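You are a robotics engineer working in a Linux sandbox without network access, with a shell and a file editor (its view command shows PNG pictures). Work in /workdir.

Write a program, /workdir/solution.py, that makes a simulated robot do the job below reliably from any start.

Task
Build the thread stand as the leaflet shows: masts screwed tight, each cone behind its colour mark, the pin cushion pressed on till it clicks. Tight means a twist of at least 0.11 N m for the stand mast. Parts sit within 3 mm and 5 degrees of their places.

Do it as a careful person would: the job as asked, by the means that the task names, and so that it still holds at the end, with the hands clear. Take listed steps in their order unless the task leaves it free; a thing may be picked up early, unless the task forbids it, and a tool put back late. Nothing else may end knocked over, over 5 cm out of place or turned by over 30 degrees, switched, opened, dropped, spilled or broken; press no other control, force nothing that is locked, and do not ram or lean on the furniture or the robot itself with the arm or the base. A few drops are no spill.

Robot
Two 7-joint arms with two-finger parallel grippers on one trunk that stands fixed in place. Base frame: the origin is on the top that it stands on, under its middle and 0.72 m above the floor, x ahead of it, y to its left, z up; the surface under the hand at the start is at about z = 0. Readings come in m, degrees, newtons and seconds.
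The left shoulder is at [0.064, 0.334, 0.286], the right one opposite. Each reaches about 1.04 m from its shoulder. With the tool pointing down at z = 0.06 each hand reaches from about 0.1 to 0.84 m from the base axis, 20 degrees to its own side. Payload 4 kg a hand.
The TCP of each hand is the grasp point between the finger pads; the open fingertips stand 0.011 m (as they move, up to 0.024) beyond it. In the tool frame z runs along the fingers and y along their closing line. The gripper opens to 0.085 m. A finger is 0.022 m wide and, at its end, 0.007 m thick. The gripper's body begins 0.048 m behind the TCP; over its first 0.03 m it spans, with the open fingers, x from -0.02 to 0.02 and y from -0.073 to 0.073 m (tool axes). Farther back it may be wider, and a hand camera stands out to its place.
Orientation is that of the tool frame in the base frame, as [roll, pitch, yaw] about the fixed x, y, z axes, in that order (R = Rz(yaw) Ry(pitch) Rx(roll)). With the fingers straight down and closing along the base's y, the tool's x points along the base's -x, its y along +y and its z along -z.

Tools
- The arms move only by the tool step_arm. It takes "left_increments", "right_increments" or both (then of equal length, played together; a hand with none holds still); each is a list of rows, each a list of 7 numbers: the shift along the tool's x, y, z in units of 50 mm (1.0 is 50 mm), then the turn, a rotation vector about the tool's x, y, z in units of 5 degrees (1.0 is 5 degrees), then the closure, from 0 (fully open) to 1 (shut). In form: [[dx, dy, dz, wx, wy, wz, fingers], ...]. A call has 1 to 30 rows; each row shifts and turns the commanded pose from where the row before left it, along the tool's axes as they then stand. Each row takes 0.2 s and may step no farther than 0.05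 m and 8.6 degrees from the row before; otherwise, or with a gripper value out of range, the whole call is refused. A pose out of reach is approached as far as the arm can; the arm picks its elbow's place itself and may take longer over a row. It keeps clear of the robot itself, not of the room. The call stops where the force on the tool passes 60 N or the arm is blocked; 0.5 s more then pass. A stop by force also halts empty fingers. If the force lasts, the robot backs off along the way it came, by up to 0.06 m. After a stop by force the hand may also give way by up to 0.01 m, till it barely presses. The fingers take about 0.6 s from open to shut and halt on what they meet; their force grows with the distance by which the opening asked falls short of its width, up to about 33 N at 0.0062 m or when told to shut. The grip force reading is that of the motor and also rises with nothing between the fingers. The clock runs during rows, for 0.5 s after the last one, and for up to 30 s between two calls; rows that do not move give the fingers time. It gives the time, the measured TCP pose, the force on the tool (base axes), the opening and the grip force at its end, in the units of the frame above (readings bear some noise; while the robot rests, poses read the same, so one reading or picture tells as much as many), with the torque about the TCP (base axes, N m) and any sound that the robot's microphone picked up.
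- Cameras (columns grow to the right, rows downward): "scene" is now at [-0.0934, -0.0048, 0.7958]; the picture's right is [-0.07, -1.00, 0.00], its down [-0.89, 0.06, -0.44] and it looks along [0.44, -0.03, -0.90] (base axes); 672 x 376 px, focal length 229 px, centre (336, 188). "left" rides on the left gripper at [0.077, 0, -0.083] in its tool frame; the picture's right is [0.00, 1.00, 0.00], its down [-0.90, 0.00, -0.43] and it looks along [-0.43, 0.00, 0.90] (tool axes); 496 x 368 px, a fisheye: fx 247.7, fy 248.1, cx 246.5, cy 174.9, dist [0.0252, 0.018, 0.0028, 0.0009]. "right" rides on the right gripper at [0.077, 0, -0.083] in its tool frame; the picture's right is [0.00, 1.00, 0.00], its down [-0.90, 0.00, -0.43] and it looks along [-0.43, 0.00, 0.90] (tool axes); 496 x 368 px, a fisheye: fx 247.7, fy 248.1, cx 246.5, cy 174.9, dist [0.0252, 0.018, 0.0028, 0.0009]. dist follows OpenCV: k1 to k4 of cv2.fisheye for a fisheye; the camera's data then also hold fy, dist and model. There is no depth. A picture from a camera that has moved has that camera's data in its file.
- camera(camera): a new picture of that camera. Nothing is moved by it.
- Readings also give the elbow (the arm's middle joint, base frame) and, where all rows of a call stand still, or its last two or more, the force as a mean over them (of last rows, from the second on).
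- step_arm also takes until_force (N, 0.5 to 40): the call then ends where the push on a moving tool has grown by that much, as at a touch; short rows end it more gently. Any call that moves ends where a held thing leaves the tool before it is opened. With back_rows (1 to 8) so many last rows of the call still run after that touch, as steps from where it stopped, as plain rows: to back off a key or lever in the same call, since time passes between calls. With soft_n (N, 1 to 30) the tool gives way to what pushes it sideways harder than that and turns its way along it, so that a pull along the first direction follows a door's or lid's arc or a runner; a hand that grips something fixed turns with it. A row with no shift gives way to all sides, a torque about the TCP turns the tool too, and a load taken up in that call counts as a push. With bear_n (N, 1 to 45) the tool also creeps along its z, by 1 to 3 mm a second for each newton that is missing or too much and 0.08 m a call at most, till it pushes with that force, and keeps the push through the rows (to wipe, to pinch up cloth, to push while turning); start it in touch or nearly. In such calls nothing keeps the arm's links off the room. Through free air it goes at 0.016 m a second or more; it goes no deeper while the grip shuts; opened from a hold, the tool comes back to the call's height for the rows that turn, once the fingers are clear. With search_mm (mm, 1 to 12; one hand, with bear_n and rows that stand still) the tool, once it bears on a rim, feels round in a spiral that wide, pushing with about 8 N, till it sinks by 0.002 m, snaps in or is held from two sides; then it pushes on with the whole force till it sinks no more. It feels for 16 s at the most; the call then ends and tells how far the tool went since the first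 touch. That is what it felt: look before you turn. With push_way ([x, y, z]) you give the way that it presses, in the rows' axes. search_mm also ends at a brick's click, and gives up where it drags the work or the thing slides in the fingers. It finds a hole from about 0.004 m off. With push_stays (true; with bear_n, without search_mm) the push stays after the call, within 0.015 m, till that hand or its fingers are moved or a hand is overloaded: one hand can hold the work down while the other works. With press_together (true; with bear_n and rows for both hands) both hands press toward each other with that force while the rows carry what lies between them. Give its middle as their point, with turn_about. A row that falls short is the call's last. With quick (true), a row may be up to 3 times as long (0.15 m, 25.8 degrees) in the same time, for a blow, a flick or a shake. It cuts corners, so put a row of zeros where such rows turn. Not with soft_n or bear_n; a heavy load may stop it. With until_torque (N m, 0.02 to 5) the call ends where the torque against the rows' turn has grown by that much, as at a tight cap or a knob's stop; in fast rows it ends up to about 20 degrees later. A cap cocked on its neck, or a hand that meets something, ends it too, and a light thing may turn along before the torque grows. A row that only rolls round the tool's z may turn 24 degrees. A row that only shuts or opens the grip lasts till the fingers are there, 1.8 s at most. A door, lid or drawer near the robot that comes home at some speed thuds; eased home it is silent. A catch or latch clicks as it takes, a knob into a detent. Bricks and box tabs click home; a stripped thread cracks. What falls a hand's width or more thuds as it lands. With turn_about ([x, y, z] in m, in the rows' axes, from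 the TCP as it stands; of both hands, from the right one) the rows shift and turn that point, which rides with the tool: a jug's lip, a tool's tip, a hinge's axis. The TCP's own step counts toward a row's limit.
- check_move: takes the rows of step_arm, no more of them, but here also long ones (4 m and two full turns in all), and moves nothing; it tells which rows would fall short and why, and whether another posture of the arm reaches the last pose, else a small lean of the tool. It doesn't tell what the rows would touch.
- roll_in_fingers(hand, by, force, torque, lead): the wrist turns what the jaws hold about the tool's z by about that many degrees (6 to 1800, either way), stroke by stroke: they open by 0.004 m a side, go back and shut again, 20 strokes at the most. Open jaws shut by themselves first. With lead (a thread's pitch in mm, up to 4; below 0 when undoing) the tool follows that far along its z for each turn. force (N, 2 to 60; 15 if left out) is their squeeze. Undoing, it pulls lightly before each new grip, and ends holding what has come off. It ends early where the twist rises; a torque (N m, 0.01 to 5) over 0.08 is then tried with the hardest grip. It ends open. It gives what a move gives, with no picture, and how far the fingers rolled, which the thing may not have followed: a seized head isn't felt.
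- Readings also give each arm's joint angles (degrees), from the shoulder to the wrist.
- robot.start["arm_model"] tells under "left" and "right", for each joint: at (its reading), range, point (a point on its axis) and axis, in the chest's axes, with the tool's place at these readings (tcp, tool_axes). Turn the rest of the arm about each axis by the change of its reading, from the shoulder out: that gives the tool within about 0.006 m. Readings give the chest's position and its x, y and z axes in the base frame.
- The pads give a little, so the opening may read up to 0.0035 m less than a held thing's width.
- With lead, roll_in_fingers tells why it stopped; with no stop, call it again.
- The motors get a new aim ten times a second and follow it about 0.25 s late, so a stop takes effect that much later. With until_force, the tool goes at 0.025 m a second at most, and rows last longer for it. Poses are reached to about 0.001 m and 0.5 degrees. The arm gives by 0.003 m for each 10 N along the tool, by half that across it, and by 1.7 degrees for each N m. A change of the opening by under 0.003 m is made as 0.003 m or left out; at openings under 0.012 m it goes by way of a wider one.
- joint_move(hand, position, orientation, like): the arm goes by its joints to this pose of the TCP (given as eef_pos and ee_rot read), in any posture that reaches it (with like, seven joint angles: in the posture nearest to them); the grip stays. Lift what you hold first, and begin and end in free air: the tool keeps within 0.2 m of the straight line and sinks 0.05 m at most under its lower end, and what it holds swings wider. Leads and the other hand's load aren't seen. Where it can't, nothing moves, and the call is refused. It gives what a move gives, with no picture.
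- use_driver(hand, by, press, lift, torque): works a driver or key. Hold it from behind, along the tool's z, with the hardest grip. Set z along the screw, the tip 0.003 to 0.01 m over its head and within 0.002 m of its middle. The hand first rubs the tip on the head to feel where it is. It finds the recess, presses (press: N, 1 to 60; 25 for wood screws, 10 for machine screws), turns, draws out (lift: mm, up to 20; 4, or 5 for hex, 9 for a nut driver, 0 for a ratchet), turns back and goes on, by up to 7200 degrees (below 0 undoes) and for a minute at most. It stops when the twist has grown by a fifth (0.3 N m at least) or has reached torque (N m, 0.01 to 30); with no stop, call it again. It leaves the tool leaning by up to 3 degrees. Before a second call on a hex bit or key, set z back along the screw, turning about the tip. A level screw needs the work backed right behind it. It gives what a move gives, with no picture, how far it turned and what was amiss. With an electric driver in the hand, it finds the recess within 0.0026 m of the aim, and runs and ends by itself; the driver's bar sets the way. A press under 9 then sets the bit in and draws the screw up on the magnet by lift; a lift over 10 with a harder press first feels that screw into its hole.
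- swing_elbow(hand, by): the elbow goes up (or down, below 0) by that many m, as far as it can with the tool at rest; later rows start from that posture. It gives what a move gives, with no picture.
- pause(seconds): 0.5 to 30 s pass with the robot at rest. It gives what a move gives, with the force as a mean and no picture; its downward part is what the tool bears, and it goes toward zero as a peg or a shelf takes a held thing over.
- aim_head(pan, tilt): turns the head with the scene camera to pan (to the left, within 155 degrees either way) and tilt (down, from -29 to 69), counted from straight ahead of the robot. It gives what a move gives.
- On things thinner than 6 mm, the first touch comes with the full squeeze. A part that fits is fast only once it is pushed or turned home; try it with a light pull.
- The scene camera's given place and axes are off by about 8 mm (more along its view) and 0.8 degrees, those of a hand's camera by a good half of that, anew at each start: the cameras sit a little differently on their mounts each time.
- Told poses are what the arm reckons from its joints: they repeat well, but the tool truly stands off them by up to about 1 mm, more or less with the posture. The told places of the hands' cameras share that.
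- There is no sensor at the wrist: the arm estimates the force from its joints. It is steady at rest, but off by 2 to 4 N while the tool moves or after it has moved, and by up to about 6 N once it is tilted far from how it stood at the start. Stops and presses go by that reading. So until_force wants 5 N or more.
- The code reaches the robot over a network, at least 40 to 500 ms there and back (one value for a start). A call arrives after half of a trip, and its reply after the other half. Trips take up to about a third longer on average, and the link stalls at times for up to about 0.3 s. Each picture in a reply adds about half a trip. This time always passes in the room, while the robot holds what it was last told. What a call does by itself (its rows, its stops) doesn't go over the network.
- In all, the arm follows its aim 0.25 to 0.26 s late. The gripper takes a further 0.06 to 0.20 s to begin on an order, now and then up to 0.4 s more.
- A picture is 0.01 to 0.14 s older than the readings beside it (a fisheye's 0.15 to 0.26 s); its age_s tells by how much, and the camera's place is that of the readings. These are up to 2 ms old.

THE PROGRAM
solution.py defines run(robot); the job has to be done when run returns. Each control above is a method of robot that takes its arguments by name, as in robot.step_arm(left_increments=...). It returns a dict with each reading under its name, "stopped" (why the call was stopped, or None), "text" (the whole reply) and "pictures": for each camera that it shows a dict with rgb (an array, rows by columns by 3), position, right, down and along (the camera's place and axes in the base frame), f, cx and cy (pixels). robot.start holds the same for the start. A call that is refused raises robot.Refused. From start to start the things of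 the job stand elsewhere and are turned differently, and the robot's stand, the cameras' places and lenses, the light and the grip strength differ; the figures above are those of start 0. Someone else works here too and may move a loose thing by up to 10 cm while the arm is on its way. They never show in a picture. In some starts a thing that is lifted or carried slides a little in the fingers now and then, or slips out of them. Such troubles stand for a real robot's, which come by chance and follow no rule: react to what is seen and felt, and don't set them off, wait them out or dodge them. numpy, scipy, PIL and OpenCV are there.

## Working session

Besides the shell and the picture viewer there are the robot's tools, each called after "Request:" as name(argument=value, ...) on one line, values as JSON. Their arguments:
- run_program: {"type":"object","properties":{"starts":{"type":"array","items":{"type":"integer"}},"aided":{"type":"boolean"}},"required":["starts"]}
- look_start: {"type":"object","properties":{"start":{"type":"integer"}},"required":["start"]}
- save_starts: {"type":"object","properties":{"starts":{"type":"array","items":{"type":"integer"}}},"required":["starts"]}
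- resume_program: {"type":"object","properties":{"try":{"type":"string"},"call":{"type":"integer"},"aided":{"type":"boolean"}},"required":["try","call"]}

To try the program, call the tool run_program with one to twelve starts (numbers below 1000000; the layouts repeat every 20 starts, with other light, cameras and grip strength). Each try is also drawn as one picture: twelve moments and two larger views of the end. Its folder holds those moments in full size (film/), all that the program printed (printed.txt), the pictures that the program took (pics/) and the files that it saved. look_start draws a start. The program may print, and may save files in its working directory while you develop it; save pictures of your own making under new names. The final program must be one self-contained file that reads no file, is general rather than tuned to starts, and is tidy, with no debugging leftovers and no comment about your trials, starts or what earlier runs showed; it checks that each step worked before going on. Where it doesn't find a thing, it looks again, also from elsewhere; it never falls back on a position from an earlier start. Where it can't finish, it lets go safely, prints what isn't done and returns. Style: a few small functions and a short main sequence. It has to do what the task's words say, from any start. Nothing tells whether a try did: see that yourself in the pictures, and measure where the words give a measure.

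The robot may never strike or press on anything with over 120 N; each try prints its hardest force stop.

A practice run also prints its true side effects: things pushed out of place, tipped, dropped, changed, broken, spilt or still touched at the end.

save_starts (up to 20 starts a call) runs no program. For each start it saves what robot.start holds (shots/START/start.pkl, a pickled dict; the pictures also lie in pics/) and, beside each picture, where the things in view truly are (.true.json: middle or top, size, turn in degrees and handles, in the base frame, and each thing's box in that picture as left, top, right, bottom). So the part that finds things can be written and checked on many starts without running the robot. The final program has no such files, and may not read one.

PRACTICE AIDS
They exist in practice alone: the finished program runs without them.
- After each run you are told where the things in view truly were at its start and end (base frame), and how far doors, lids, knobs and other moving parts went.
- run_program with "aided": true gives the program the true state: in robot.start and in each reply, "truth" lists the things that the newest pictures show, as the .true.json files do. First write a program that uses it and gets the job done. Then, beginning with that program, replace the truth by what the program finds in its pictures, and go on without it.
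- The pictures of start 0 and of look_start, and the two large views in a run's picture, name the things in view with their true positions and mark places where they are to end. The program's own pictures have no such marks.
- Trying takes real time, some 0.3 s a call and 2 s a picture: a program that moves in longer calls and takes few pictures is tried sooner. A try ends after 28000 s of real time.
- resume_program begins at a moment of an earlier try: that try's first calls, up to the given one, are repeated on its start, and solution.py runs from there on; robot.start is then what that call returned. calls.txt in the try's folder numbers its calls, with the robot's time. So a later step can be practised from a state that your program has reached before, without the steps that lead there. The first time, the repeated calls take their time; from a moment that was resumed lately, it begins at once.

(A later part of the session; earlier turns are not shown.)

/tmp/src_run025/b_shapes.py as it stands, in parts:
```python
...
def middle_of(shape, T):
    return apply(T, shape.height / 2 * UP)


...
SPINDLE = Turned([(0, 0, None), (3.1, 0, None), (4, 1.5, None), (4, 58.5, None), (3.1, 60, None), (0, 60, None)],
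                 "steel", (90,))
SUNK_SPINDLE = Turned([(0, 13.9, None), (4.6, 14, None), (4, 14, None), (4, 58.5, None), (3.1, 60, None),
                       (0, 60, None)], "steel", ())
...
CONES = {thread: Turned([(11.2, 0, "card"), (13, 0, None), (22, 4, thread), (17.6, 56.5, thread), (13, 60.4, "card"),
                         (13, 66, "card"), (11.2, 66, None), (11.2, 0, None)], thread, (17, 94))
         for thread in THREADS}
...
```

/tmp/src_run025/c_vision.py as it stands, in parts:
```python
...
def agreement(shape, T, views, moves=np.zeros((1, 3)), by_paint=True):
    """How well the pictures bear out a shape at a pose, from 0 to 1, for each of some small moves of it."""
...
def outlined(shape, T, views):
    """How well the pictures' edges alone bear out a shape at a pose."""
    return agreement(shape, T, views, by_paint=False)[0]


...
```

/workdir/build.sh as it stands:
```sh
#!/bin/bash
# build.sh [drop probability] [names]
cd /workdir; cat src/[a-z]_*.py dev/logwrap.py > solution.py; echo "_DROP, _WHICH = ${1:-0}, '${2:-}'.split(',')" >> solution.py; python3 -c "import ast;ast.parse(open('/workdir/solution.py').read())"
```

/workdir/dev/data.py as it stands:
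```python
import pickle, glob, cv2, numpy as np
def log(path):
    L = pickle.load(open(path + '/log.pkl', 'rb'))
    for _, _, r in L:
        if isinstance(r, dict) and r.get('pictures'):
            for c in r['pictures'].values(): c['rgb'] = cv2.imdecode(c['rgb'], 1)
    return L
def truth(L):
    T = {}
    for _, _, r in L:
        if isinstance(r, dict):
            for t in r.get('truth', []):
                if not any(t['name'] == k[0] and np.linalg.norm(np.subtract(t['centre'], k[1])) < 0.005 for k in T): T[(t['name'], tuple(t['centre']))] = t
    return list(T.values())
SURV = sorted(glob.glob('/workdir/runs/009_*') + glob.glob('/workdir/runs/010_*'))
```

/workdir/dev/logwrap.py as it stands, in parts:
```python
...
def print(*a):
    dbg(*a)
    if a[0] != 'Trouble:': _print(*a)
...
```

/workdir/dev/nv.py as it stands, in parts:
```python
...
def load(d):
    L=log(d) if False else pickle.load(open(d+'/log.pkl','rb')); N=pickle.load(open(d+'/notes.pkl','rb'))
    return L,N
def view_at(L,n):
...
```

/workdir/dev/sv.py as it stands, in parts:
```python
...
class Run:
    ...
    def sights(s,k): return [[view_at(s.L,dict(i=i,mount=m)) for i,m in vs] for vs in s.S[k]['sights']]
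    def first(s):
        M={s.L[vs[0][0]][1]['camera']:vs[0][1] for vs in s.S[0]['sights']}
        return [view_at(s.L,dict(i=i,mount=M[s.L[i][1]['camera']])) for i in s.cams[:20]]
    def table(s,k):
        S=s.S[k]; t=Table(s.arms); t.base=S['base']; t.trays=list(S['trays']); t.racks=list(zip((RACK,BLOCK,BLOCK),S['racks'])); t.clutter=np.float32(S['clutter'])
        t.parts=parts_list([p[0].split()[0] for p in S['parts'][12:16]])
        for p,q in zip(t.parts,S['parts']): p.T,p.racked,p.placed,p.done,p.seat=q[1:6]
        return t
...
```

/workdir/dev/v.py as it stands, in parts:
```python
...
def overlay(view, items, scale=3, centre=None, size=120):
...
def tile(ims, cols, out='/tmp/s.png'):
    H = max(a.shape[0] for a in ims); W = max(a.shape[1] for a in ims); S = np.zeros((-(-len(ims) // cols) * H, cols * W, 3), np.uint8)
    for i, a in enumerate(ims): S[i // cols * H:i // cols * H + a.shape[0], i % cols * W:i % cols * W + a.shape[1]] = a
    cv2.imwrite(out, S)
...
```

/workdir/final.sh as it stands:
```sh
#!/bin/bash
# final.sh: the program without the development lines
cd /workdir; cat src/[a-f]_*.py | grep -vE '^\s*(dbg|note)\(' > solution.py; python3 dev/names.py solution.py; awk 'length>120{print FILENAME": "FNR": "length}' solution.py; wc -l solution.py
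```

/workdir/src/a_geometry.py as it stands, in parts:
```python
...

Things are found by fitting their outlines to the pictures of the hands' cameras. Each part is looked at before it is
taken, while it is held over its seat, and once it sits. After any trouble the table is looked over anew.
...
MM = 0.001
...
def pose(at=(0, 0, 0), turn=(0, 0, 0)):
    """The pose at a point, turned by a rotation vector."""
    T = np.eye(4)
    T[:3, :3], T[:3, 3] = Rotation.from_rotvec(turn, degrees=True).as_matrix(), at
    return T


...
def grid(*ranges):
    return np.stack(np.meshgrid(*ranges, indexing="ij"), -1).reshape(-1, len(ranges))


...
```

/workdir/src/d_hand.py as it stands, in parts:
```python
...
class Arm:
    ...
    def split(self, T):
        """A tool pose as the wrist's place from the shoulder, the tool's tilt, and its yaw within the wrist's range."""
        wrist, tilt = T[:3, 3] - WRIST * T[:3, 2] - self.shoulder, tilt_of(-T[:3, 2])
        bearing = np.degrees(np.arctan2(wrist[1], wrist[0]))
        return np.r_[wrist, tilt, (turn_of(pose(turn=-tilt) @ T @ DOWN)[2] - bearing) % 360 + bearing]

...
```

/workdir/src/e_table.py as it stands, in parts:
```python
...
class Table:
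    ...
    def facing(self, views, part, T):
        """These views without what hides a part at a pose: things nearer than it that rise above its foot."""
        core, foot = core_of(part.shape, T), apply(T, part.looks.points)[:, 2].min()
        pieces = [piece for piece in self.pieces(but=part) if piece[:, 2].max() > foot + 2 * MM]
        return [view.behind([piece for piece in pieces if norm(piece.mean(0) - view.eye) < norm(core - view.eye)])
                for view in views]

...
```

```bash
cd /workdir; ./final.sh; ./build.sh 0 shift; tail -1 solution.py
```

```text
unused ['run']
never read ['run']
1648 solution.py
_DROP, _WHICH = 0, 'shift'.split(',')
```

Request:
run_program(starts=[65,69], aided=true)

```text
start 65: the program ran to its end; ended at 4486 s after 1874 calls; force stops 0; side effects: none; picture: runs/026_start65/film.png
truly, at the start (base frame, m): thread stand base middle [0.354, -0.061, 0.018], turned -173.0 degrees; spindle middle [0.27, 0.295, 0.038], turned 90.0 degrees; cone holder middle [0.213, 0.297, 0.021], turned -56.0 degrees; twist cone middle [0.405, -0.44, 0.041], turned 90.0 degrees; spindle middle [0.34, 0.295, 0.038], turned 90.0 degrees; cone holder middle [0.273, 0.216, 0.024], turned -2.0 degrees; twist cone middle [0.485, -0.365, 0.041], turned 90.0 degrees; spindle middle [0.41, 0.295, 0.038], turned 90.0 degrees; cone holder middle [0.413, 0.222, 0.024], turned 90.0 degrees; twist cone middle [0.485, -0.44, 0.041], turned 90.0 degrees; spindle middle [0.48, 0.295, 0.038], turned 90.0 degrees; cone holder middle [0.532, 0.326, 0.022], turned 54.0 degrees; twist cone middle [0.42, -0.371, 0.041], turned 140.0 degrees; thread guide bar middle [0.375, 0.137, 0.019], turned 0.0 degrees; thimble middle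 [0.334, -0.261, 0.02], turned 155.0 degrees; stand mast middle [0.485, -0.295, 0.077], turned 90.0 degrees
truly, at the end (base frame, m): thread stand base middle [0.354, -0.062, 0.018], turned -173.0 degrees; cone holder middle [0.318, -0.066, 0.036], turned -34.0 degrees; twist cone middle [0.46, -0.047, 0.058], turned -173.0 degrees; cone holder middle [0.391, -0.057, 0.036], turned -82.0 degrees; twist cone middle [0.469, -0.247, 0.024], turned -18.0 degrees; spindle middle [0.318, -0.066, 0.036], turned 146.0 degrees; cone holder middle [0.461, -0.047, 0.036], turned 5.0 degrees; twist cone middle [0.393, -0.057, 0.058], turned -172.0 degrees; spindle middle [0.248, -0.075, 0.036], turned 94.0 degrees; cone holder middle [0.248, -0.075, 0.036], turned -138.0 degrees; twist cone middle [0.325, -0.188, 0.033], turned 124.0 degrees; thread guide bar middle [0.375, 0.137, 0.019], turned 0.0 degrees; thimble middle [0.277, -0.014, 0.032], turned -88.0 degrees; stand mast middle [0.243, -0.136, 0.089], turned -113.0 degrees; stand mast middle [0.481, -0.106, 0.089], turned -83.0 degrees; pin cushion middle [0.418, 0.005, 0.035], turned -133.0 degrees
In place: mast
In place: mast
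In place: spindle
In place: spindle
In place: spindle
In place: spindle
In place: cone holder
In place: cone holder
In place: cone holder
In place: cone holder
In place: thimble
In place: pin cushion
In place: blue cone
In place: red cone
Not done: cream cone, green cone, guide bar

start 69: the program ran to its end; ended at 2019 s after 809 calls; force stops 0; side effects: none; picture: runs/026_start69/film.png
truly, at the start (base frame, m): thread stand base middle [0.332, 0.012, 0.018], turned -172.0 degrees; spindle middle [0.27, 0.345, 0.038], turned 90.0 degrees; cone holder middle [0.229, 0.241, 0.024], turned -109.0 degrees; twist cone middle [0.405, -0.39, 0.041], turned 90.0 degrees; spindle middle [0.34, 0.345, 0.038], turned 90.0 degrees; cone holder middle [0.337, 0.272, 0.024], turned 90.0 degrees; twist cone middle [0.485, -0.315, 0.041], turned 90.0 degrees; spindle middle [0.41, 0.345, 0.038], turned 90.0 degrees; cone holder middle [0.409, 0.284, 0.024], turned -168.0 degrees; twist cone middle [0.485, -0.39, 0.041], turned 90.0 degrees; spindle middle [0.48, 0.345, 0.038], turned 90.0 degrees; cone holder middle [0.531, 0.266, 0.023], turned 159.0 degrees; twist cone middle [0.405, -0.315, 0.041], turned 90.0 degrees; thread guide bar middle [0.375, 0.187, 0.019], turned 0.0 degrees; thimble middle [0.239, -0.374, 0.02], turned -31.0 degrees; stand mast middle [0.485, -0.245, 0.077], turned 90.0 degrees
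truly, at the end (base frame, m): thread stand base middle [0.332, 0.012, 0.018], turned -172.0 degrees; cone holder middle [0.368, 0.017, 0.036], turned 179.0 degrees; twist cone middle [0.439, 0.029, 0.058], turned 148.0 degrees; cone holder middle [0.439, 0.028, 0.036], turned -102.0 degrees; twist cone middle [0.368, 0.018, 0.058], turned 38.0 degrees; cone holder middle [0.297, 0.007, 0.036], turned -97.0 degrees; twist cone middle [0.298, 0.007, 0.058], turned 8.0 degrees; cone holder middle [0.225, -0.002, 0.036], turned 61.0 degrees; twist cone middle [0.226, -0.001, 0.058], turned 60.0 degrees; thread guide bar middle [0.34, -0.047, 0.148], turned 8.0 degrees; thimble middle [0.253, 0.06, 0.032], turned 96.0 degrees; stand mast middle [0.221, -0.063, 0.089], turned 98.0 degrees; stand mast middle [0.459, -0.031, 0.089], turned -32.0 degrees; pin cushion middle [0.395, 0.079, 0.035], turned 88.0 degrees; pressing cloth middle [0.344, 0.551, 0.024], its own corners [[0.334, 0.53, 0.017], [0.27, 0.655, 0.011], [0.307, 0.638, 0.03], [0.482, 0.448, 0.001]], 28% lying open; beige shorts middle [0.366, -0.624, 0.038], its own corners (two of the hem, then the upper outer ends) [[0.376, -0.578, 0.005], [0.246, -0.587, 0.005], [0.248, -0.692, 0.01], [0.396, -0.717, 0.006]], the middle of its top edge [0.29, -0.644, 0.005], 18% lying open
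In place: mast
In place: mast
In place: spindle
In place: spindle
In place: spindle
In place: spindle
In place: cone holder
In place: cone holder
In place: cone holder
In place: cone holder
In place: thimble
In place: pin cushion
In place: blue cone
In place: red cone
In place: cream cone
In place: green cone
In place: guide bar
The thread stand is built.
```

```bash
cd /workdir; for r in 026_start69 026_start65; do echo == $r; grep -n '^Trouble\|^In place' runs/$r/dev.txt | cut -c1-120; done
```

```text
== 026_start69
72:Trouble: JOLT 0.019 -0.059 8
82:Trouble: the mast is not where it was seen
156:Trouble: JOLT 0.08 -0.023 9
183:Trouble: the base is not where it was
374:In place: mast
473:In place: mast
504:In place: spindle
531:In place: spindle
558:In place: spindle
586:In place: spindle
587:Trouble: JOLT -0.072 0.043 1
595:Trouble: the cone holder is not where it was seen
704:In place: cone holder
731:In place: cone holder
758:In place: cone holder
796:In place: cone holder
828:In place: thimble
878:In place: pin cushion
879:Trouble: JOLT 0.016 0.042 -9
887:Trouble: the blue cone is not where it was seen
994:In place: blue cone
1023:In place: red cone
1051:In place: cream cone
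1080:In place: green cone
1109:In place: guide bar
== 026_start65
72:Trouble: JOLT 0.025 0.041 7
82:Trouble: the mast is not where it was seen
156:Trouble: JOLT -0.044 0.023 2
182:Trouble: the base is not where it was
373:In place: mast
472:In place: mast
482:Trouble: the spindle is not where it was seen
592:In place: spindle
628:In place: spindle
655:In place: spindle
683:In place: spindle
684:Trouble: JOLT 0.066 -0.066 -7
693:Trouble: the cone holder is not where it was seen
798:Trouble: the cone holder has slipped out of the fingers
876:In place: cone holder
906:In place: cone holder
940:In place: cone holder
980:In place: cone holder
982:Trouble: moving blue cone
1009:Trouble: the fingers missed the thimble
1087:Trouble: moving green cone
1112:Trouble: the thimble is not where it was seen
1191:Trouble: the thimble is not where it was seen
1324:In place: thimble
1370:In place: pin cushion
1371:Trouble: JOLT -0.006 -0.042 -11
1400:In place: blue cone
1429:In place: red cone
1437:Trouble: the cream cone is not where it was seen
1512:Trouble: the cream cone is not where it was seen
1588:Trouble: the cream cone is not where it was seen
1694:Trouble: the cream cone is not where it was seen
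1797:Trouble: the cream cone is not where it was seen
1899:Trouble: the cream cone is not where it was seen
2005:Trouble: the cream cone is not where it was seen
2107:Trouble: the cream cone is not where it was seen
2212:Trouble: the cream cone is not where it was seen
2317:Trouble: the cream cone is not where it was seen
2420:Trouble: the cream cone is not where it was seen
```

View /workdir/runs/026_start65/film.png

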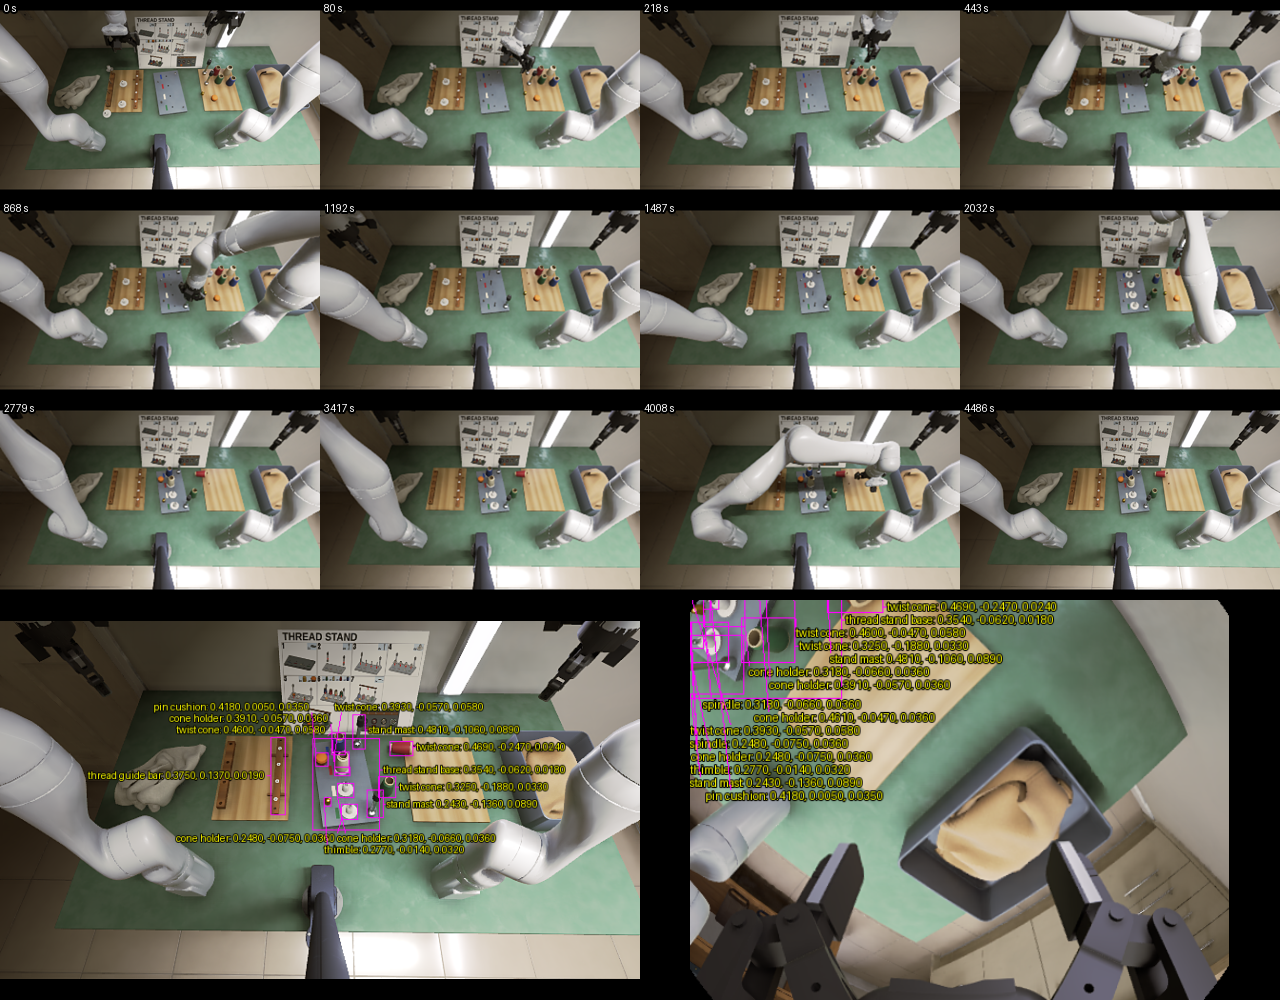

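```bash
cd /workdir; f=runs/026_start65/dev.txt; sed -n '473,483p;560,592p' $f | grep -v '^   #' | cut -c1-170; echo ....; sed -n '760,1440p' $f | grep -v '^   #' | grep -v 'still \(cone holder\|guide\|spindle\)\|   base \|align\|^base' | cut -c1-170
```

```text
==  spindle
   plan left -20 stop 0 6.2 1.4 0.0 [ 0.462 -0.048  0.006] [0. 0. 0.] w 0.008 0.026000000000000002
   sharpen spindle 0.11 [-3.7  0.6  0. ] [ 0. -0.  0.]
Trouble: the spindle is not where it was seen
   sharpen spindle 0.49 [-0.3  1.   0. ] [ 0. -0.  0.]
   base 0.7 [-0.2  0.9 -0.1]
   align spindle score 0.31 hold change [-0.7  1.7 -0. ] [-0.   0.2 -0. ] off [ 0.   0.5 46.1] base z -0.1
   base 0.68 [0.4 0.1 1. ]
   align spindle score 0.06 hold change [-0.5  3.6 -0. ] [-0.3  0.1 -0. ] off [ 0.3  1.3 19.5] base z 1.0
   insert spindle short 14.5 [ 0.3 -0.4] [-0.8  0.4  0.7]
   base 0.67 [-0.5 -0.3  0.7]
   align spindle score 0.29 hold change [-1.   1.5 -0.1] [ 0.  -0.1 -0. ] off [-0.5 -1.7 19.9] base z 0.7
   insert spindle short 0.5 [0.1 0.5] [-1.   1.5  0.7]
   base 0.68 [0.1 0.1 0.6]
   check spindle 0.44 [-0.2  0.  -0.2] [0.4 0.5 0. ]
In place: spindle
....
   still blue cone False False 0.72 [0. 0. 0.]
   still red cone False False 0.67 [-1.5  0.   0. ]
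   still cream cone False False 0.64 [0. 0. 0.]
   still green cone False False 0.68 [0. 0. 0.]
found cone holder 0.43 [0.4115 0.2232 0.0241] [ 0. -0.  0.]
==  cone holder
   inspect cone holder 0.68 [411.6 223.   25.2] [ 0.1 -0.2  1.1] [ 0. -0.  0.]
   plan left 10 stop 0 5.1 1.2 0.0 [ 0.462 -0.048  0.02 ] [0. 0. 0.] w 0.021 0.03900000000000001
   sharpen cone holder 0.65 [ 0.4 -0.4 -0.2] [ 0. -0.  0.]
Trouble: the cone holder has slipped out of the fingers
   still thimble False False 0.48 [-1.5  0.   0. ]
   still pin cushion False False 0.71 [0. 0. 0.]
   still blue cone False False 0.7 [0. 0. 0.]
   still red cone False False 0.68 [-1.5  1.5  0. ]
   still cream cone False False 0.64 [0. 0. 0.]
   still green cone False False 0.68 [0. 0. 0.]
==  cone holder
   check cone holder 0.51 [0.2 0.2 0.5] [ 0.1 -0.   0. ]
In place: cone holder
==  cone holder
   plan left -10 stop 0 2.3 1.8 0.0 [ 0.39  -0.057  0.02 ] [0. 0. 0.] w 0.021 0.03900000000000001
   sharpen cone holder 0.6 [0.1 0.7 0.2] [ 0. -0.  0.]
   insert cone holder short -2.2 [-0.1 -0.3] [ 1.  -0.1  0.7]
   check cone holder 0.59 [-1.  -0.6  0.2] [-0.5  0.2 -0. ]
In place: cone holder
==  cone holder
   plan right -10 stop 0 6.7 1.8 0.0 [ 0.319 -0.065  0.02 ] [0. 0. 0.] w 0.021 0.03900000000000001
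   sharpen cone holder 0.53 [ 0.8 -1.8  0.7] [ -0.2 -15.5   0. ]
   insert cone holder short 0.5 [-0.7 -0.2] [-1.4  0.7 -0.3]
   check cone holder 0.53 [-0.  -0.2  0.7] [ 0.4 -0.   0. ]
In place: cone holder
==  cone holder
   inspect cone holder 0.59 [530.8 326.3  22.8] [-0.4 -0.2  0.6] [-8.6 15.2  0. ]
   plan left -20 stop 0 4.2 2.4 0.0 [ 0.248 -0.076  0.02 ] [0. 0. 0.] w 0.021 0.03900000000000001
   sharpen cone holder 0.62 [-0.1  0.3 -0. ] [-9.1 15.8  0. ]
   insert cone holder short 1.2 [0.5 0.4] [ 0.9 -0.2 -0.9]
   check cone holder 0.59 [1.2 0.6 0.6] [0.3 0.1 0. ]
In place: cone holder
==  thimble
Trouble: moving blue cone
   plan right 0 stop 67 17.9 1.6 0.0 [ 0.428 -0.213  0.   ] [0. 0. 0.] w 0.0385 0.0565
   sharpen blue cone 0.75 [-0.4  0.  -0.3] [0. 0. 0.]
   put blue cone short 0.4 [ 0.4 -1.2  0.7]
   plan right -30 stop 0 13.0 9.7 0.0 [ 0.275 -0.013  0.02 ] [0. 0. 0.] w 0.018000000000000002 0.036000000000000004
   sharpen thimble 0.27 [-11.4 -11.1   0. ] [0. 0. 0.]
Trouble: the fingers missed the thimble
   still pin cushion False False 0.73 [0. 0. 0.]
   still blue cone False False 0.69 [ 1.5 -1.5  0. ]
   still red cone False False 0.68 [0. 0. 0.]
   still cream cone False False 0.63 [0. 0. 0.]
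   still green cone False False 0.69 [0. 0. 0.]
found thimble 0.23 [ 0.4374 -0.358   0.0166] [-76.  51.   0.]
==  thimble
   inspect thimble 0.5 [ 435.9 -366.1   12.9] [-1.5 -8.1 -3.7] [-49.2  74.8   0. ]
Trouble: moving green cone
   plan right -10 stop 81 15.6 1.3 0.0 [ 0.325 -0.19   0.   ] [0. 0. 0.] w 0.0385 0.0565
   sharpen green cone 0.68 [ 0.2 -0.1 -0.3] [0. 0. 0.]
   put green cone short 1.3 [-1.2 -1.3  0.8]
   inspect thimble 0.18 [ 466.  -366.7   16.1] [30.1 -0.6  3.2] [ 65.1 -65.1   0. ]
Trouble: the thimble is not where it was seen
   still pin cushion False False 0.71 [0. 0. 0.]
   still blue cone False False 0.68 [ 1.5 -1.5  0. ]
   still red cone False False 0.67 [-1.5  0.   0. ]
   still cream cone False False 0.62 [0. 0. 0.]
   still green cone False False 0.72 [0.  1.5 0. ]
found thimble 0.2 [ 0.5023 -0.3538  0.0166] [-65.  65.   0.]
==  thimble
   inspect thimble 0.29 [ 514.8 -364.5   19.5] [ 12.5 -10.7   2.9] [ 0. -0.  0.]
Trouble: the thimble is not where it was seen
   still pin cushion False False 0.72 [0. 0. 0.]
   still blue cone False False 0.69 [ 1.5 -1.5  0. ]
   still red cone False False 0.69 [-1.5  0.   0. ]
   still cream cone False False 0.63 [0. 0. 0.]
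   still green cone False False 0.72 [0.  1.5 0. ]
found thimble 0.29 [ 0.3346 -0.2613  0.0197] [ 0. -0.  0.]
==  thimble
   inspect thimble 0.75 [ 334.9 -261.9   19.6] [ 0.3 -0.6 -0.1] [0. 0. 0.]
   plan right -10 stop 0 3.3 2.2 0.0 [ 0.276 -0.013  0.02 ] [0. 0. 0.] w 0.018000000000000002 0.036000000000000004
   sharpen thimble 0.78 [-0.1  0.1  0.1] [ 0. -0.  0.]
   insert thimble short -0.7 [ 0.7 -0.6] [ 0.4 -0.4 -0.8]
   check thimble 0.77 [1.2 0.3 0.6] [0.5 0.3 0. ]
In place: thimble
==  pin cushion
   plan right -20 stop 0 4.3 1.0 0.0 [0.419 0.005 0.02 ] [0. 0. 0.] w 0.037 0.055
   sharpen pin cushion 0.7 [ 0.6 -0.7  0.1] [0. 0. 0.]
   insert pin cushion short 0.8 [-0.2  0.1] [ 0.4 -2.8  0.6]
   check pin cushion 0.69 [-0.  -0.   0.8] [-0.9  0.9  0. ]
   press 0.0741 [-1.5 -2.4  3.6] 
   press 0.074 [-1.3 -3.5  8.7] 
   press 0.0739 [-1.9 -3.1 12.2] 
   press 0.0738 [-3.  -4.1 17.2] 
   press 0.0732 [-4.4 -5.5 20.1] snap
   check pin cushion 0.77 [ 0.3 -0.2  0.6] [-0.5  0.3 -0. ]
In place: pin cushion
Trouble: JOLT -0.006 -0.042 -11
==  blue cone
   plan right -10 stop 0 3.7 0.8 0.0 [ 0.462 -0.049  0.025] [0. 0. 0.] w 0.0385 0.0565
   sharpen blue cone 0.72 [ 0.8 -0.5 -0.2] [ 0. -0.  0.]
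   insert blue cone short -0.3 [-0.2  0.5] [ 1.4 -1.3  0.5]
   check blue cone 0.66 [ 0.2  0.3 -1.1] [ 0.  -0.2  0. ]
In place: blue cone
==  red cone
   plan right 0 stop 0 1.9 0.7 0.0 [ 0.391 -0.058  0.025] [0. 0. 0.] w 0.0385 0.0565
   sharpen red cone 0.62 [  5.9 -10.5   0. ] [ 0. -0.  0.]
   insert red cone short 0.5 [1.7 0. ] [ 0.1 -1.7  0.1]
   check red cone 0.59 [ 1.6 -0.3 -2.4] [ 0.1 -0.6 -0. ]
In place: red cone
==  cream cone
   plan right 0 stop 0 0.9 0.4 0.0 [ 0.319 -0.067  0.025] [0. 0. 0.] w 0.0385 0.0565
   sharpen cream cone 0.05 [-4.1  2.3 -0. ] [ 0. -0.  0.]
Trouble: the cream cone is not where it was seen
```

```bash
cd /workdir/dev; cat > t34.py <<'E'
from ins import *
R=Run('026_start65'); ims=[]
sv=[k for k,S in enumerate(R.S)]
def table_at(i):
    k=min(k for k,S in enumerate(R.S) if S['sights'][0][0][0]>i); return R.table(k)
for n in R.N:
    if n['name']=='spindle' and n['index']==2:
        v=view_at(R.L,dict(i=n['i'],mount=n['mount'])); t=table_at(n['i']); p=t.parts[2]
        if n['what']=='sharpen':
            p.T=pose((0.2693,0.295,0.008)); p.racked=True; v=t.facing([v],p,p.T)[0]
            print(n['i'],n['T'][:3,3],[(q.name,q.T[:3,3].round(3)) for q in t.parts[2:10] if q.T is not None])
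            print((100*agreement(SUNK_SPINDLE,p.T,[v],MM*grid(range(-5,4),range(-8,9),[0]),by_paint=False)).astype(int).reshape(9,-1))
        im=overlay(v,[(SPINDLE if n['what']=='align' else SUNK_SPINDLE,n['T'])],4,middle_of(SPINDLE,n['T']),120); cv2.putText(im,'%d %s'%(v.i,n['what']),(3,12),0,0.5,(0,255,255)); ims.append(im)
tile(ims[:6],3)
E
python3 t34.py
```

```text
343 [0.27 0.3  0.01] [('spindle', array([0.27, 0.29, 0.01])), ('spindle', array([0.34, 0.3 , 0.01])), ('spindle', array([0.41, 0.3 , 0.01])), ('spindle', array([0.48, 0.3 , 0.01])), ('cone holder', array([0.41, 0.22, 0.01])), ('cone holder', array([0.27, 0.22, 0.01])), ('cone holder', array([0.22, 0.3 , 0.01])), ('cone holder', array([0.53, 0.32, 0.01]))]
[[ 5  7  0  0  2  8 13 10  9 13 10  4  0  9 18 20 26]
 [ 5  6  0  0  0  6 12 12 15 12 10  1  4 11 18 11 15]
 [10  5  0  0  0  3 10 15 19 17 13  6 11 18 15  5 10]
 [12  5  0  0  0  2  8 20 28 29 15 12 16 15 16  6  6]
 [10  4  0  0  0  1  7 20 31 29 14 12 17 17 17  8  5]
 [13  8  3  0  0  2  0 10 19 20 15 16 16 21 19 15 10]
 [19 19 13  9  9  4  0  1  4 10  9 19 21 25 23 22 14]
 [21 22 16 13 11  4  0  0  0  0  3 16 19 25 21 23 20]
 [17 17 17 14  9  5  0  0  0  0  0  7 14 17 11 18 15]]
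402 [0.27 0.3  0.01] [('spindle', array([0.27, 0.29, 0.01])), ('cone holder', array([0.27, 0.22, 0.01])), ('cone holder', array([0.22, 0.3 , 0.01])), ('cone holder', array([0.53, 0.32, 0.01]))]
[[ 0  0  1  5  0  0  0  0  0  0  0  0  0  3  5  8 12]
 [ 0  0  3  4  1  0  0  0  3  5  8  9 13 13 12  9 12]
 [ 0  2  5  4  4  8  9  9  8 12 18 21 23 19 19 19 26]
 [ 0  1  4  5  9 13 15 11 14 26 37 39 38 33 31 32 38]
 [ 0  5  8 12 18 24 22 16 21 39 49 47 39 33 32 29 32]
 [ 4 12 16 21 25 27 24 20 18 35 48 46 35 27 23 13 12]
 [ 7 14 17 20 17 18 21 16 16 23 28 25 13  4  0  0  0]
 [ 1  6  9  4  0  0  0  0  0  0  0  0  0  0  0  0  0]
 [ 0  0  0  0  0  0  0  0  0  0  0  0  0  0  0  0  2]]
```

View /tmp/s.png

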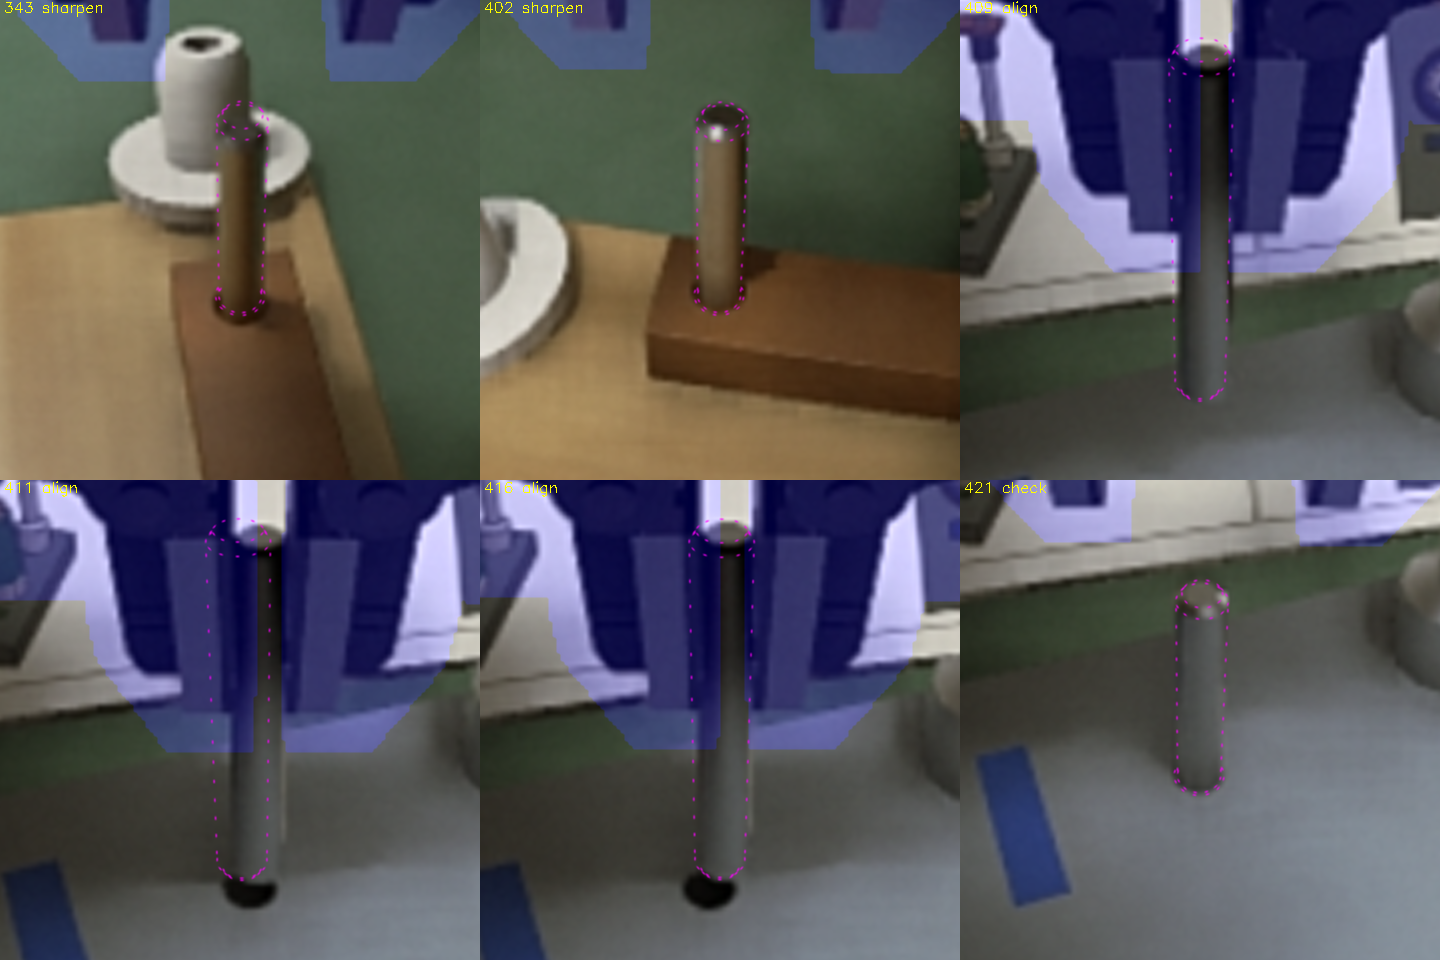

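```bash
cd /workdir/dev; cat > t35.py <<'E'
from v import *
from nv import load, view_at
import os
out=[]
for d in sys.argv[1:]:
    d=os.path.basename(d)
    if not os.path.exists(f'/workdir/runs/{d}/notes.pkl'): continue
    L,N=load('/workdir/runs/'+d)
    for n in N:
        if n['what'] in ('sharpen','check') and n['name'].endswith(' cone'):
            v=view_at(L,dict(i=n['i'],mount=n['mount'])); own=n['name'].split()[0]
            s={k:agreement(c,n['T'],[v])[0] for k,c in CONES.items()}; e=outlined(CONES[own],n['T'],[v])
            o=max((k for k in s if k!=own),key=s.get)
            if e>0.25: out.append((s[own]/s[o],d,n['i'],n['what'],own,o,round(e,2),round(s[own]/e,2),round(s[o]/e,2)))
print(len(out))
for o in sorted(out)[:14]: print(round(o[0],2),*o[1:])
E
OMP_NUM_THREADS=1 python3 t35.py ../runs/01[5-9]* > /tmp/o1 2>&1 & OMP_NUM_THREADS=1 python3 t35.py ../runs/02*; wait; cat /tmp/o1; cd ..; grep -h 'inspect thimble' runs/01[5-9]*/dev.txt runs/02*/dev.txt | cut -c1-100; grep -h 'check thimble' runs/01[5-9]*/dev.txt runs/02*/dev.txt | awk '{print $3}' | sort -n | tr '\n' ' ';  grep -h 'still thimble' runs/01[5-9]*/dev.txt runs/02*/dev.txt | awk '{print $5}' | sort -n | uniq -c | tr '\n' ' '; echo; grep -h 'found thimble' runs/01[5-9]*/dev.txt runs/02*/dev.txt | awk '{print $3}' | sort -n | tr '\n' ' '; grep -v '^   #' runs/023_start50/dev.txt | grep 'thimble\|moving' | cut -c1-140
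```

```text
102
0.36 021_start15 845 check cream green 0.64 0.14 0.4
0.43 026_start65 1007 sharpen red cream 0.62 0.37 0.87
0.44 023_start51 558 check cream green 0.62 0.22 0.5
0.57 022_start19 505 check cream green 0.62 0.32 0.57
0.76 026_start65 1021 check red green 0.59 0.39 0.51
0.76 023_start44 529 check cream green 0.59 0.38 0.51
1.05 021_start16 789 check cream green 0.6 0.51 0.49
1.23 026_start69 720 check cream green 0.59 0.56 0.45
1.24 023_start43 507 check cream green 0.61 0.59 0.47
1.27 023_start53 469 check cream green 0.64 0.64 0.5
1.36 022_start18 434 check cream green 0.55 0.7 0.51
1.45 023_start50 646 check cream green 0.62 0.72 0.5
1.56 026_start69 707 sharpen cream green 0.68 0.61 0.39
1.75 023_start40 881 check cream green 0.53 0.77 0.44
67
0.69 018_start8 3013 check cream green 0.65 0.33 0.48
1.02 015_start17 944 check cream green 0.66 0.6 0.59
1.25 017_start2 428 check cream green 0.56 0.65 0.52
1.27 019_start9 814 check cream green 0.65 0.6 0.48
1.28 017_start1 506 check cream green 0.61 0.68 0.53
1.55 018_start8 2575 sharpen blue green 0.37 0.42 0.27
1.61 017_start5 432 check cream green 0.57 0.67 0.42
1.62 017_start2 414 sharpen cream blue 0.44 0.74 0.46
1.64 018_start7 2190 sharpen cream green 0.72 0.78 0.47
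1.68 017_start5 418 sharpen cream blue 0.53 0.69 0.41
1.89 018_start8 2935 sharpen cream green 0.62 0.79 0.42
1.9 018_start8 2999 sharpen cream green 0.62 0.78 0.41
1.91 018_start8 2589 check blue red 0.66 0.51 0.27
1.95 018_start8 2870 sharpen cream green 0.58 0.88 0.45
   inspect thimble 0.35 [ 278.7 -288.5   19.7] [-0.5 -1.6  0.1] [ 0. -0.  0.]
   inspect thimble 0.37 [ 225.  -163.3   31.9] [ 0.6 -0.4  0.3] [0. 0. 0.]
   inspect thimble 0.37 [272.8  32.2  28.7] [-2.7  3.7  0.1] [-69.2 -60.7   0. ]
   inspect thimble 0.38 [418.  107.4   8.9] [ 1.  -2.2  0.3] [-64.3  65.8   0. ]
   inspect thimble 0.3 [343.5 136.4  11.4] [11.4 -3.6 -3. ] [ 0. -0.  0.]
   inspect thimble 0.29 [ 259.7 -387.2   19.4] [ 0.5 -0.5 -0.2] [ 0. -0.  0.]
   inspect thimble 0.35 [ 286.6 -506.1   19.9] [0.1 0.4 0.2] [0. 0. 0.]
   inspect thimble 0.3 [ 372.9 -257.9   16.6] [-0.4  4.8  0. ] [51.7 76.1  0. ]
   inspect thimble 0.02 [ 390.3 -251.9   16.6] [17.4  5.9 -0. ] [17.8 90.3  0. ]
   inspect thimble 0.26 [ 381.5 -331.4   19.5] [ 12.9 -12.7   2.9] [ 0. -0.  0.]
   inspect thimble 0.39 [ 373.2 -400.6    8.8] [-2.2 -3.   0.2] [ 91.1 -13.2   0. ]
   inspect thimble 0.34 [146.2 -75.7   9.6] [0.7 1.3 1. ] [ 66.4 -59.    0. ]
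   inspect thimble 0.26 [301.  136.4  11.8] [-10.   -9.6  -2.6] [ 0. -0.  0.]
   inspect thimble 0.5 [ 435.9 -366.1   12.9] [-1.5 -8.1 -3.7] [-49.2  74.8   0. ]
   inspect thimble 0.18 [ 466.  -366.7   16.1] [30.1 -0.6  3.2] [ 65.1 -65.1   0. ]
   inspect thimble 0.29 [ 514.8 -364.5   19.5] [ 12.5 -10.7   2.9] [ 0. -0.  0.]
   inspect thimble 0.75 [ 334.9 -261.9   19.6] [ 0.3 -0.6 -0.1] [0. 0. 0.]
0.67 0.72 0.73 0.75 0.75 0.77 0.79 0.79 0.8 0.8 0.81 0.81 0.82 0.82 0.82 0.82 0.83 0.84 0.84 0.84       1 0.03       1 0.21       1 0.23       3 0.24       2 0.25       2 0.36       3 0.39       5 0.4       6 0.41       8 0.42       6 0.43       5 0.44       9 0.45       5 0.46       3 0.47       5 0.48       1 0.49       1 0.51       1 0.54       2 0.57       2 0.58       1 0.59       1 0.6       3 0.62       2 0.63       4 0.64       5 0.65       1 0.67       1 0.68       4 0.69       2 0.7       1 0.71       6 0.73       2 0.74       2 0.75       6 0.76       3 0.77       3 0.78       3 0.79       2 0.8       6 0.81      11 0.82      28 0.83      20 0.84      20 0.85       7 0.86 
0.2 0.23 0.28 0.29 0.33 0.34 0.35 0.36 0.36 0.37 0.37 0.4 0.4 0.42 0.43 0.44 0.44 0.45 0.45 0.45 0.45 0.46 0.46 0.49 0.49 0.49 0.51 0.53 0.53 0.55 0.55 0.55 0.56 0.56 0.57 0.57 0.58 0.59 found thimble 0.36 [ 0.3733 -0.2627  0.0166] [-0. 92.  0.]
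==  thimble
   inspect thimble 0.3 [ 372.9 -257.9   16.6] [-0.4  4.8  0. ] [51.7 76.1  0. ]
Trouble: moving green cone
   inspect thimble 0.02 [ 390.3 -251.9   16.6] [17.4  5.9 -0. ] [17.8 90.3  0. ]
Trouble: the thimble is not where it was seen
found thimble 0.34 [ 0.3686 -0.3187  0.0166] [-65. -65.   0.]
==  thimble
   inspect thimble 0.26 [ 381.5 -331.4   19.5] [ 12.9 -12.7   2.9] [ 0. -0.  0.]
Trouble: moving blue cone
   sharpen thimble 0.07 [ -6.7 -12.   -0. ] [ 0. -0.  0.]
Trouble: the thimble is not where it was seen
found thimble 0.28 [ 0.3754 -0.3976  0.0086] [-90.  17.   0.]
==  thimble
   inspect thimble 0.39 [ 373.2 -400.6    8.8] [-2.2 -3.   0.2] [ 91.1 -13.2   0. ]
   put thimble short 0.2 [-1.   0.   2.2]
   inspect thimble 0.34 [146.2 -75.7   9.6] [0.7 1.3 1. ] [ 66.4 -59.    0. ]
   put thimble short 0.5 [-2.3 -1.   1.7]
   inspect thimble 0.26 [301.  136.4  11.8] [-10.   -9.6  -2.6] [ 0. -0.  0.]
   sharpen thimble 0.8 [-0.2  1.   0.1] [ 0. -0.  0.]
   align thimble score [0.69] hold change [-0.1  0.1  0. ] [ 0.   0.1 -0. ] off [-0.1 -0.8 46.8] base z 0.6
   align thimble score [0.65] hold change [ 0.4 -0.   0.1] [-0.   0.1  0. ] off [-0.5  0.1 21.6] base z 0.5
   insert thimble short -0.0 [-0.6  0.6] [-1.5 -2.1  2.1]
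   check thimble 0.82 [-0.5 -0.6  1.1] [-0.5 -0.3  0. ]
   still thimble True True 0.42 [-1.5  0.   0. ]
```

```bash
cd /workdir; f=runs/026_start65/dev.txt; grep -n 'thimble\|base tray\|JOLT' $f | head -40 | cut -c1-140; grep -n 'found thimble' runs/02*/dev.txt runs/019*/dev.txt| cut -c1-120
```

```text
71:found thimble 0.37 [ 0.4307 -0.4297  0.0195] [0. 0. 0.]
72:Trouble: JOLT 0.025 0.041 7
137:base tray 0 [-0.1  0.1] 0.2 [0.44]
138:base tray 1 [-25.8 -41. ] 0.0 [0.49]
148:   still thimble False False 0.39 [-1.5  0.   0. ]
156:Trouble: JOLT -0.044 0.023 2
243:base tray 0 [-0.4 -0.3] 0.2 [0.44]
244:base tray 1 [ 0.1 -0.1] 0.0 [0.53]
255:   still thimble False False 0.43 [-1.5  0.   0. ]
537:base tray 0 [0.1 0.1] 0.2 [0.45]
538:base tray 1 [0.1 0.2] 0.0 [0.54]
546:   still thimble False False 0.46 [-1.5  0.   0. ]
684:Trouble: JOLT 0.066 -0.066 -7
749:base tray 0 [-67.2  65.6] 0.3 [0.45]
750:base tray 1 [0.1 0.1] 0.0 [0.54]
758:   still thimble False False 0.48 [-1.5  1.5  0. ]
853:base tray 0 [-0.1 -0. ] 0.3 [0.47]
854:base tray 1 [0.2 0.2] 0.0 [0.54]
862:   still thimble False False 0.48 [-1.5  0.   0. ]
981:==  thimble
1005:   sharpen thimble 0.27 [-11.4 -11.1   0. ] [0. 0. 0.]
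1009:Trouble: the fingers missed the thimble
1064:base tray 0 [-0.  -0.1] 0.2 [0.52]
1065:base tray 1 [ 0.3 -0.2] 0.0 [0.59]
1076:found thimble 0.23 [ 0.4374 -0.358   0.0166] [-76.  51.   0.]
1077:==  thimble
1086:   inspect thimble 0.5 [ 435.9 -366.1   12.9] [-1.5 -8.1 -3.7] [-49.2  74.8   0. ]
1111:   inspect thimble 0.18 [ 466.  -366.7   16.1] [30.1 -0.6  3.2] [ 65.1 -65.1   0. ]
1112:Trouble: the thimble is not where it was seen
1168:base tray 0 [ 0.  -0.1] 0.3 [0.51]
1169:base tray 1 [ 0.1 -0.3] 0.0 [0.6]
1180:found thimble 0.2 [ 0.5023 -0.3538  0.0166] [-65.  65.   0.]
1181:==  thimble
1190:   inspect thimble 0.29 [ 514.8 -364.5   19.5] [ 12.5 -10.7   2.9] [ 0. -0.  0.]
1191:Trouble: the thimble is not where it was seen
1273:base tray 0 [-0.5 -0.1] 0.3 [0.51]
1274:base tray 1 [ 0.1 -0.3] 0.1 [0.61]
1285:found thimble 0.29 [ 0.3346 -0.2613  0.0197] [ 0. -0.  0.]
1286:==  thimble
1295:   inspect thimble 0.75 [ 334.9 -261.9   19.6] [ 0.3 -0.6 -0.1] [0. 0. 0.]
runs/020_start13/dev.txt:66:found thimble 0.59 [ 0.2073 -0.3342  0.0197] [ 0. -0.  0.]
runs/020_start14/dev.txt:66:found thimble 0.45 [ 0.3269 -0.3602  0.0194] [ 0. -0.  0.]
runs/020_start14/dev.txt:1068:found thimble 0.37 [0.2755 0.0284 0.0285] [65. 65.  0.]
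runs/021_start15/dev.txt:66:found thimble 0.45 [ 0.275  -0.3456  0.0196] [ 0. -0.  0.]
runs/021_start16/dev.txt:66:found thimble 0.55 [ 0.1583 -0.3563  0.0198] [ 0. -0.  0.]
runs/022_start18/dev.txt:66:found thimble 0.56 [ 0.2825 -0.4398  0.0197] [ 0. -0.  0.]
runs/022_start19/dev.txt:66:found thimble 0.49 [ 0.2493 -0.3275  0.0196] [ 0. -0.  0.]
runs/022_start19/dev.txt:567:found thimble 0.51 [ 0.2592 -0.3866  0.0196] [ 0. -0.  0.]
runs/023_start40/dev.txt:66:found thimble 0.57 [ 0.2252 -0.4865  0.0198] [ 0. -0.  0.]
runs/023_start40/dev.txt:985:found thimble 0.49 [ 0.2865 -0.5064  0.0198] [ 0. -0.  0.]
runs/023_start43/dev.txt:66:found thimble 0.58 [ 0.2613 -0.4166  0.0197] [ 0. -0.  0.]
runs/023_start44/dev.txt:66:found thimble 0.56 [ 0.17   -0.3638  0.02  ] [ 0. -0.  0.]
runs/023_start50/dev.txt:66:found thimble 0.36 [ 0.3733 -0.2627  0.0166] [-0. 92.  0.]
runs/023_start50/dev.txt:608:found thimble 0.34 [ 0.3686 -0.3187  0.0166] [-65. -65.   0.]
runs/023_start50/dev.txt:699:found thimble 0.28 [ 0.3754 -0.3976  0.0086] [-90.  17.   0.]
runs/023_start51/dev.txt:66:found thimble 0.4 [ 0.223  -0.2244  0.0197] [ 0. -0.  0.]
runs/023_start53/dev.txt:66:found thimble 0.53 [ 0.2064 -0.3342  0.02  ] [ 0. -0.  0.]
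runs/025_start65/dev.txt:71:found thimble 0.35 [ 0.3347 -0.2614  0.0196] [ 0. -0.  0.]
runs/026_start65/dev.txt:71:found thimble 0.37 [ 0.4307 -0.4297  0.0195] [0. 0. 0.]
runs/026_start65/dev.txt:1076:found thimble 0.23 [ 0.4374 -0.358   0.0166] [-76.  51.   0.]
runs/026_start65/dev.txt:1180:found thimble 0.2 [ 0.5023 -0.3538  0.0166] [-65.  65.   0.]
runs/026_start65/dev.txt:1285:found thimble 0.29 [ 0.3346 -0.2613  0.0197] [ 0. -0.  0.]
runs/026_start69/dev.txt:71:found thimble 0.46 [ 0.2394 -0.3738  0.0196] [ 0. -0.  0.]
runs/019_start12/dev.txt:66:found thimble 0.42 [ 0.3495 -0.2166  0.0194] [ 0. -0.  0.]
runs/019_start9/dev.txt:66:found thimble 0.45 [ 0.2385 -0.375   0.0197] [ 0. -0.  0.]
```

```bash
cd /workdir/dev; cat > t36.py <<'E'
"""cache first-survey views (right hand) with truth"""
from sv import *
import os
out=[]
for d in sorted(os.listdir('/workdir/runs')):
    if d<'013' or not os.path.exists(f'/workdir/runs/{d}/surveys.pkl'): continue
    try:
        R=Run(d); S=R.sights(0)
    except Exception as e: print(d,'skip',repr(e)[:60]); continue
    if len(S)!=2 or len(S[1])!=6: print(d,'other',[len(s) for s in S]); continue
    truth={}
    for vs in S:
        for v in vs:
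            for t in v.truth: truth[(t['name'],tuple(t['centre']))]=t
    out.append((d,R.L[0][2],R.S[0]['base'],np.float16(R.S[0]['clutter']),[[(v.picture,v.mount,v.tool,v.opening) for v in vs] for vs in S],list(truth.values())))
    print(d,len(truth),flush=True)
for o in out: o[1].pop('pictures',None)
pickle.dump(out,open('/tmp/first.pkl','wb'))
E
python3 t36.py | tr '\n' ';'; ls ../shots | tr '\n' ' '
```

```text
017_start1 16;017_start2 16;017_start20 17;017_start3 16;017_start5 16;017_start6 16;018_start7 16;018_start8 16;019_start12 16;019_start9 16;020_start13 16;020_start14 16;021_start15 16;021_start16 17;022_start18 16;022_start19 16;023_start40 16;023_start43 16;023_start44 16;023_start50 17;023_start51 16;023_start53 16;025_start65 16;026_start65 16;026_start69 16;0 1 10 11 12 13 14 15 16 17 18 19 2 3 4 5 6 7 8 9 
```

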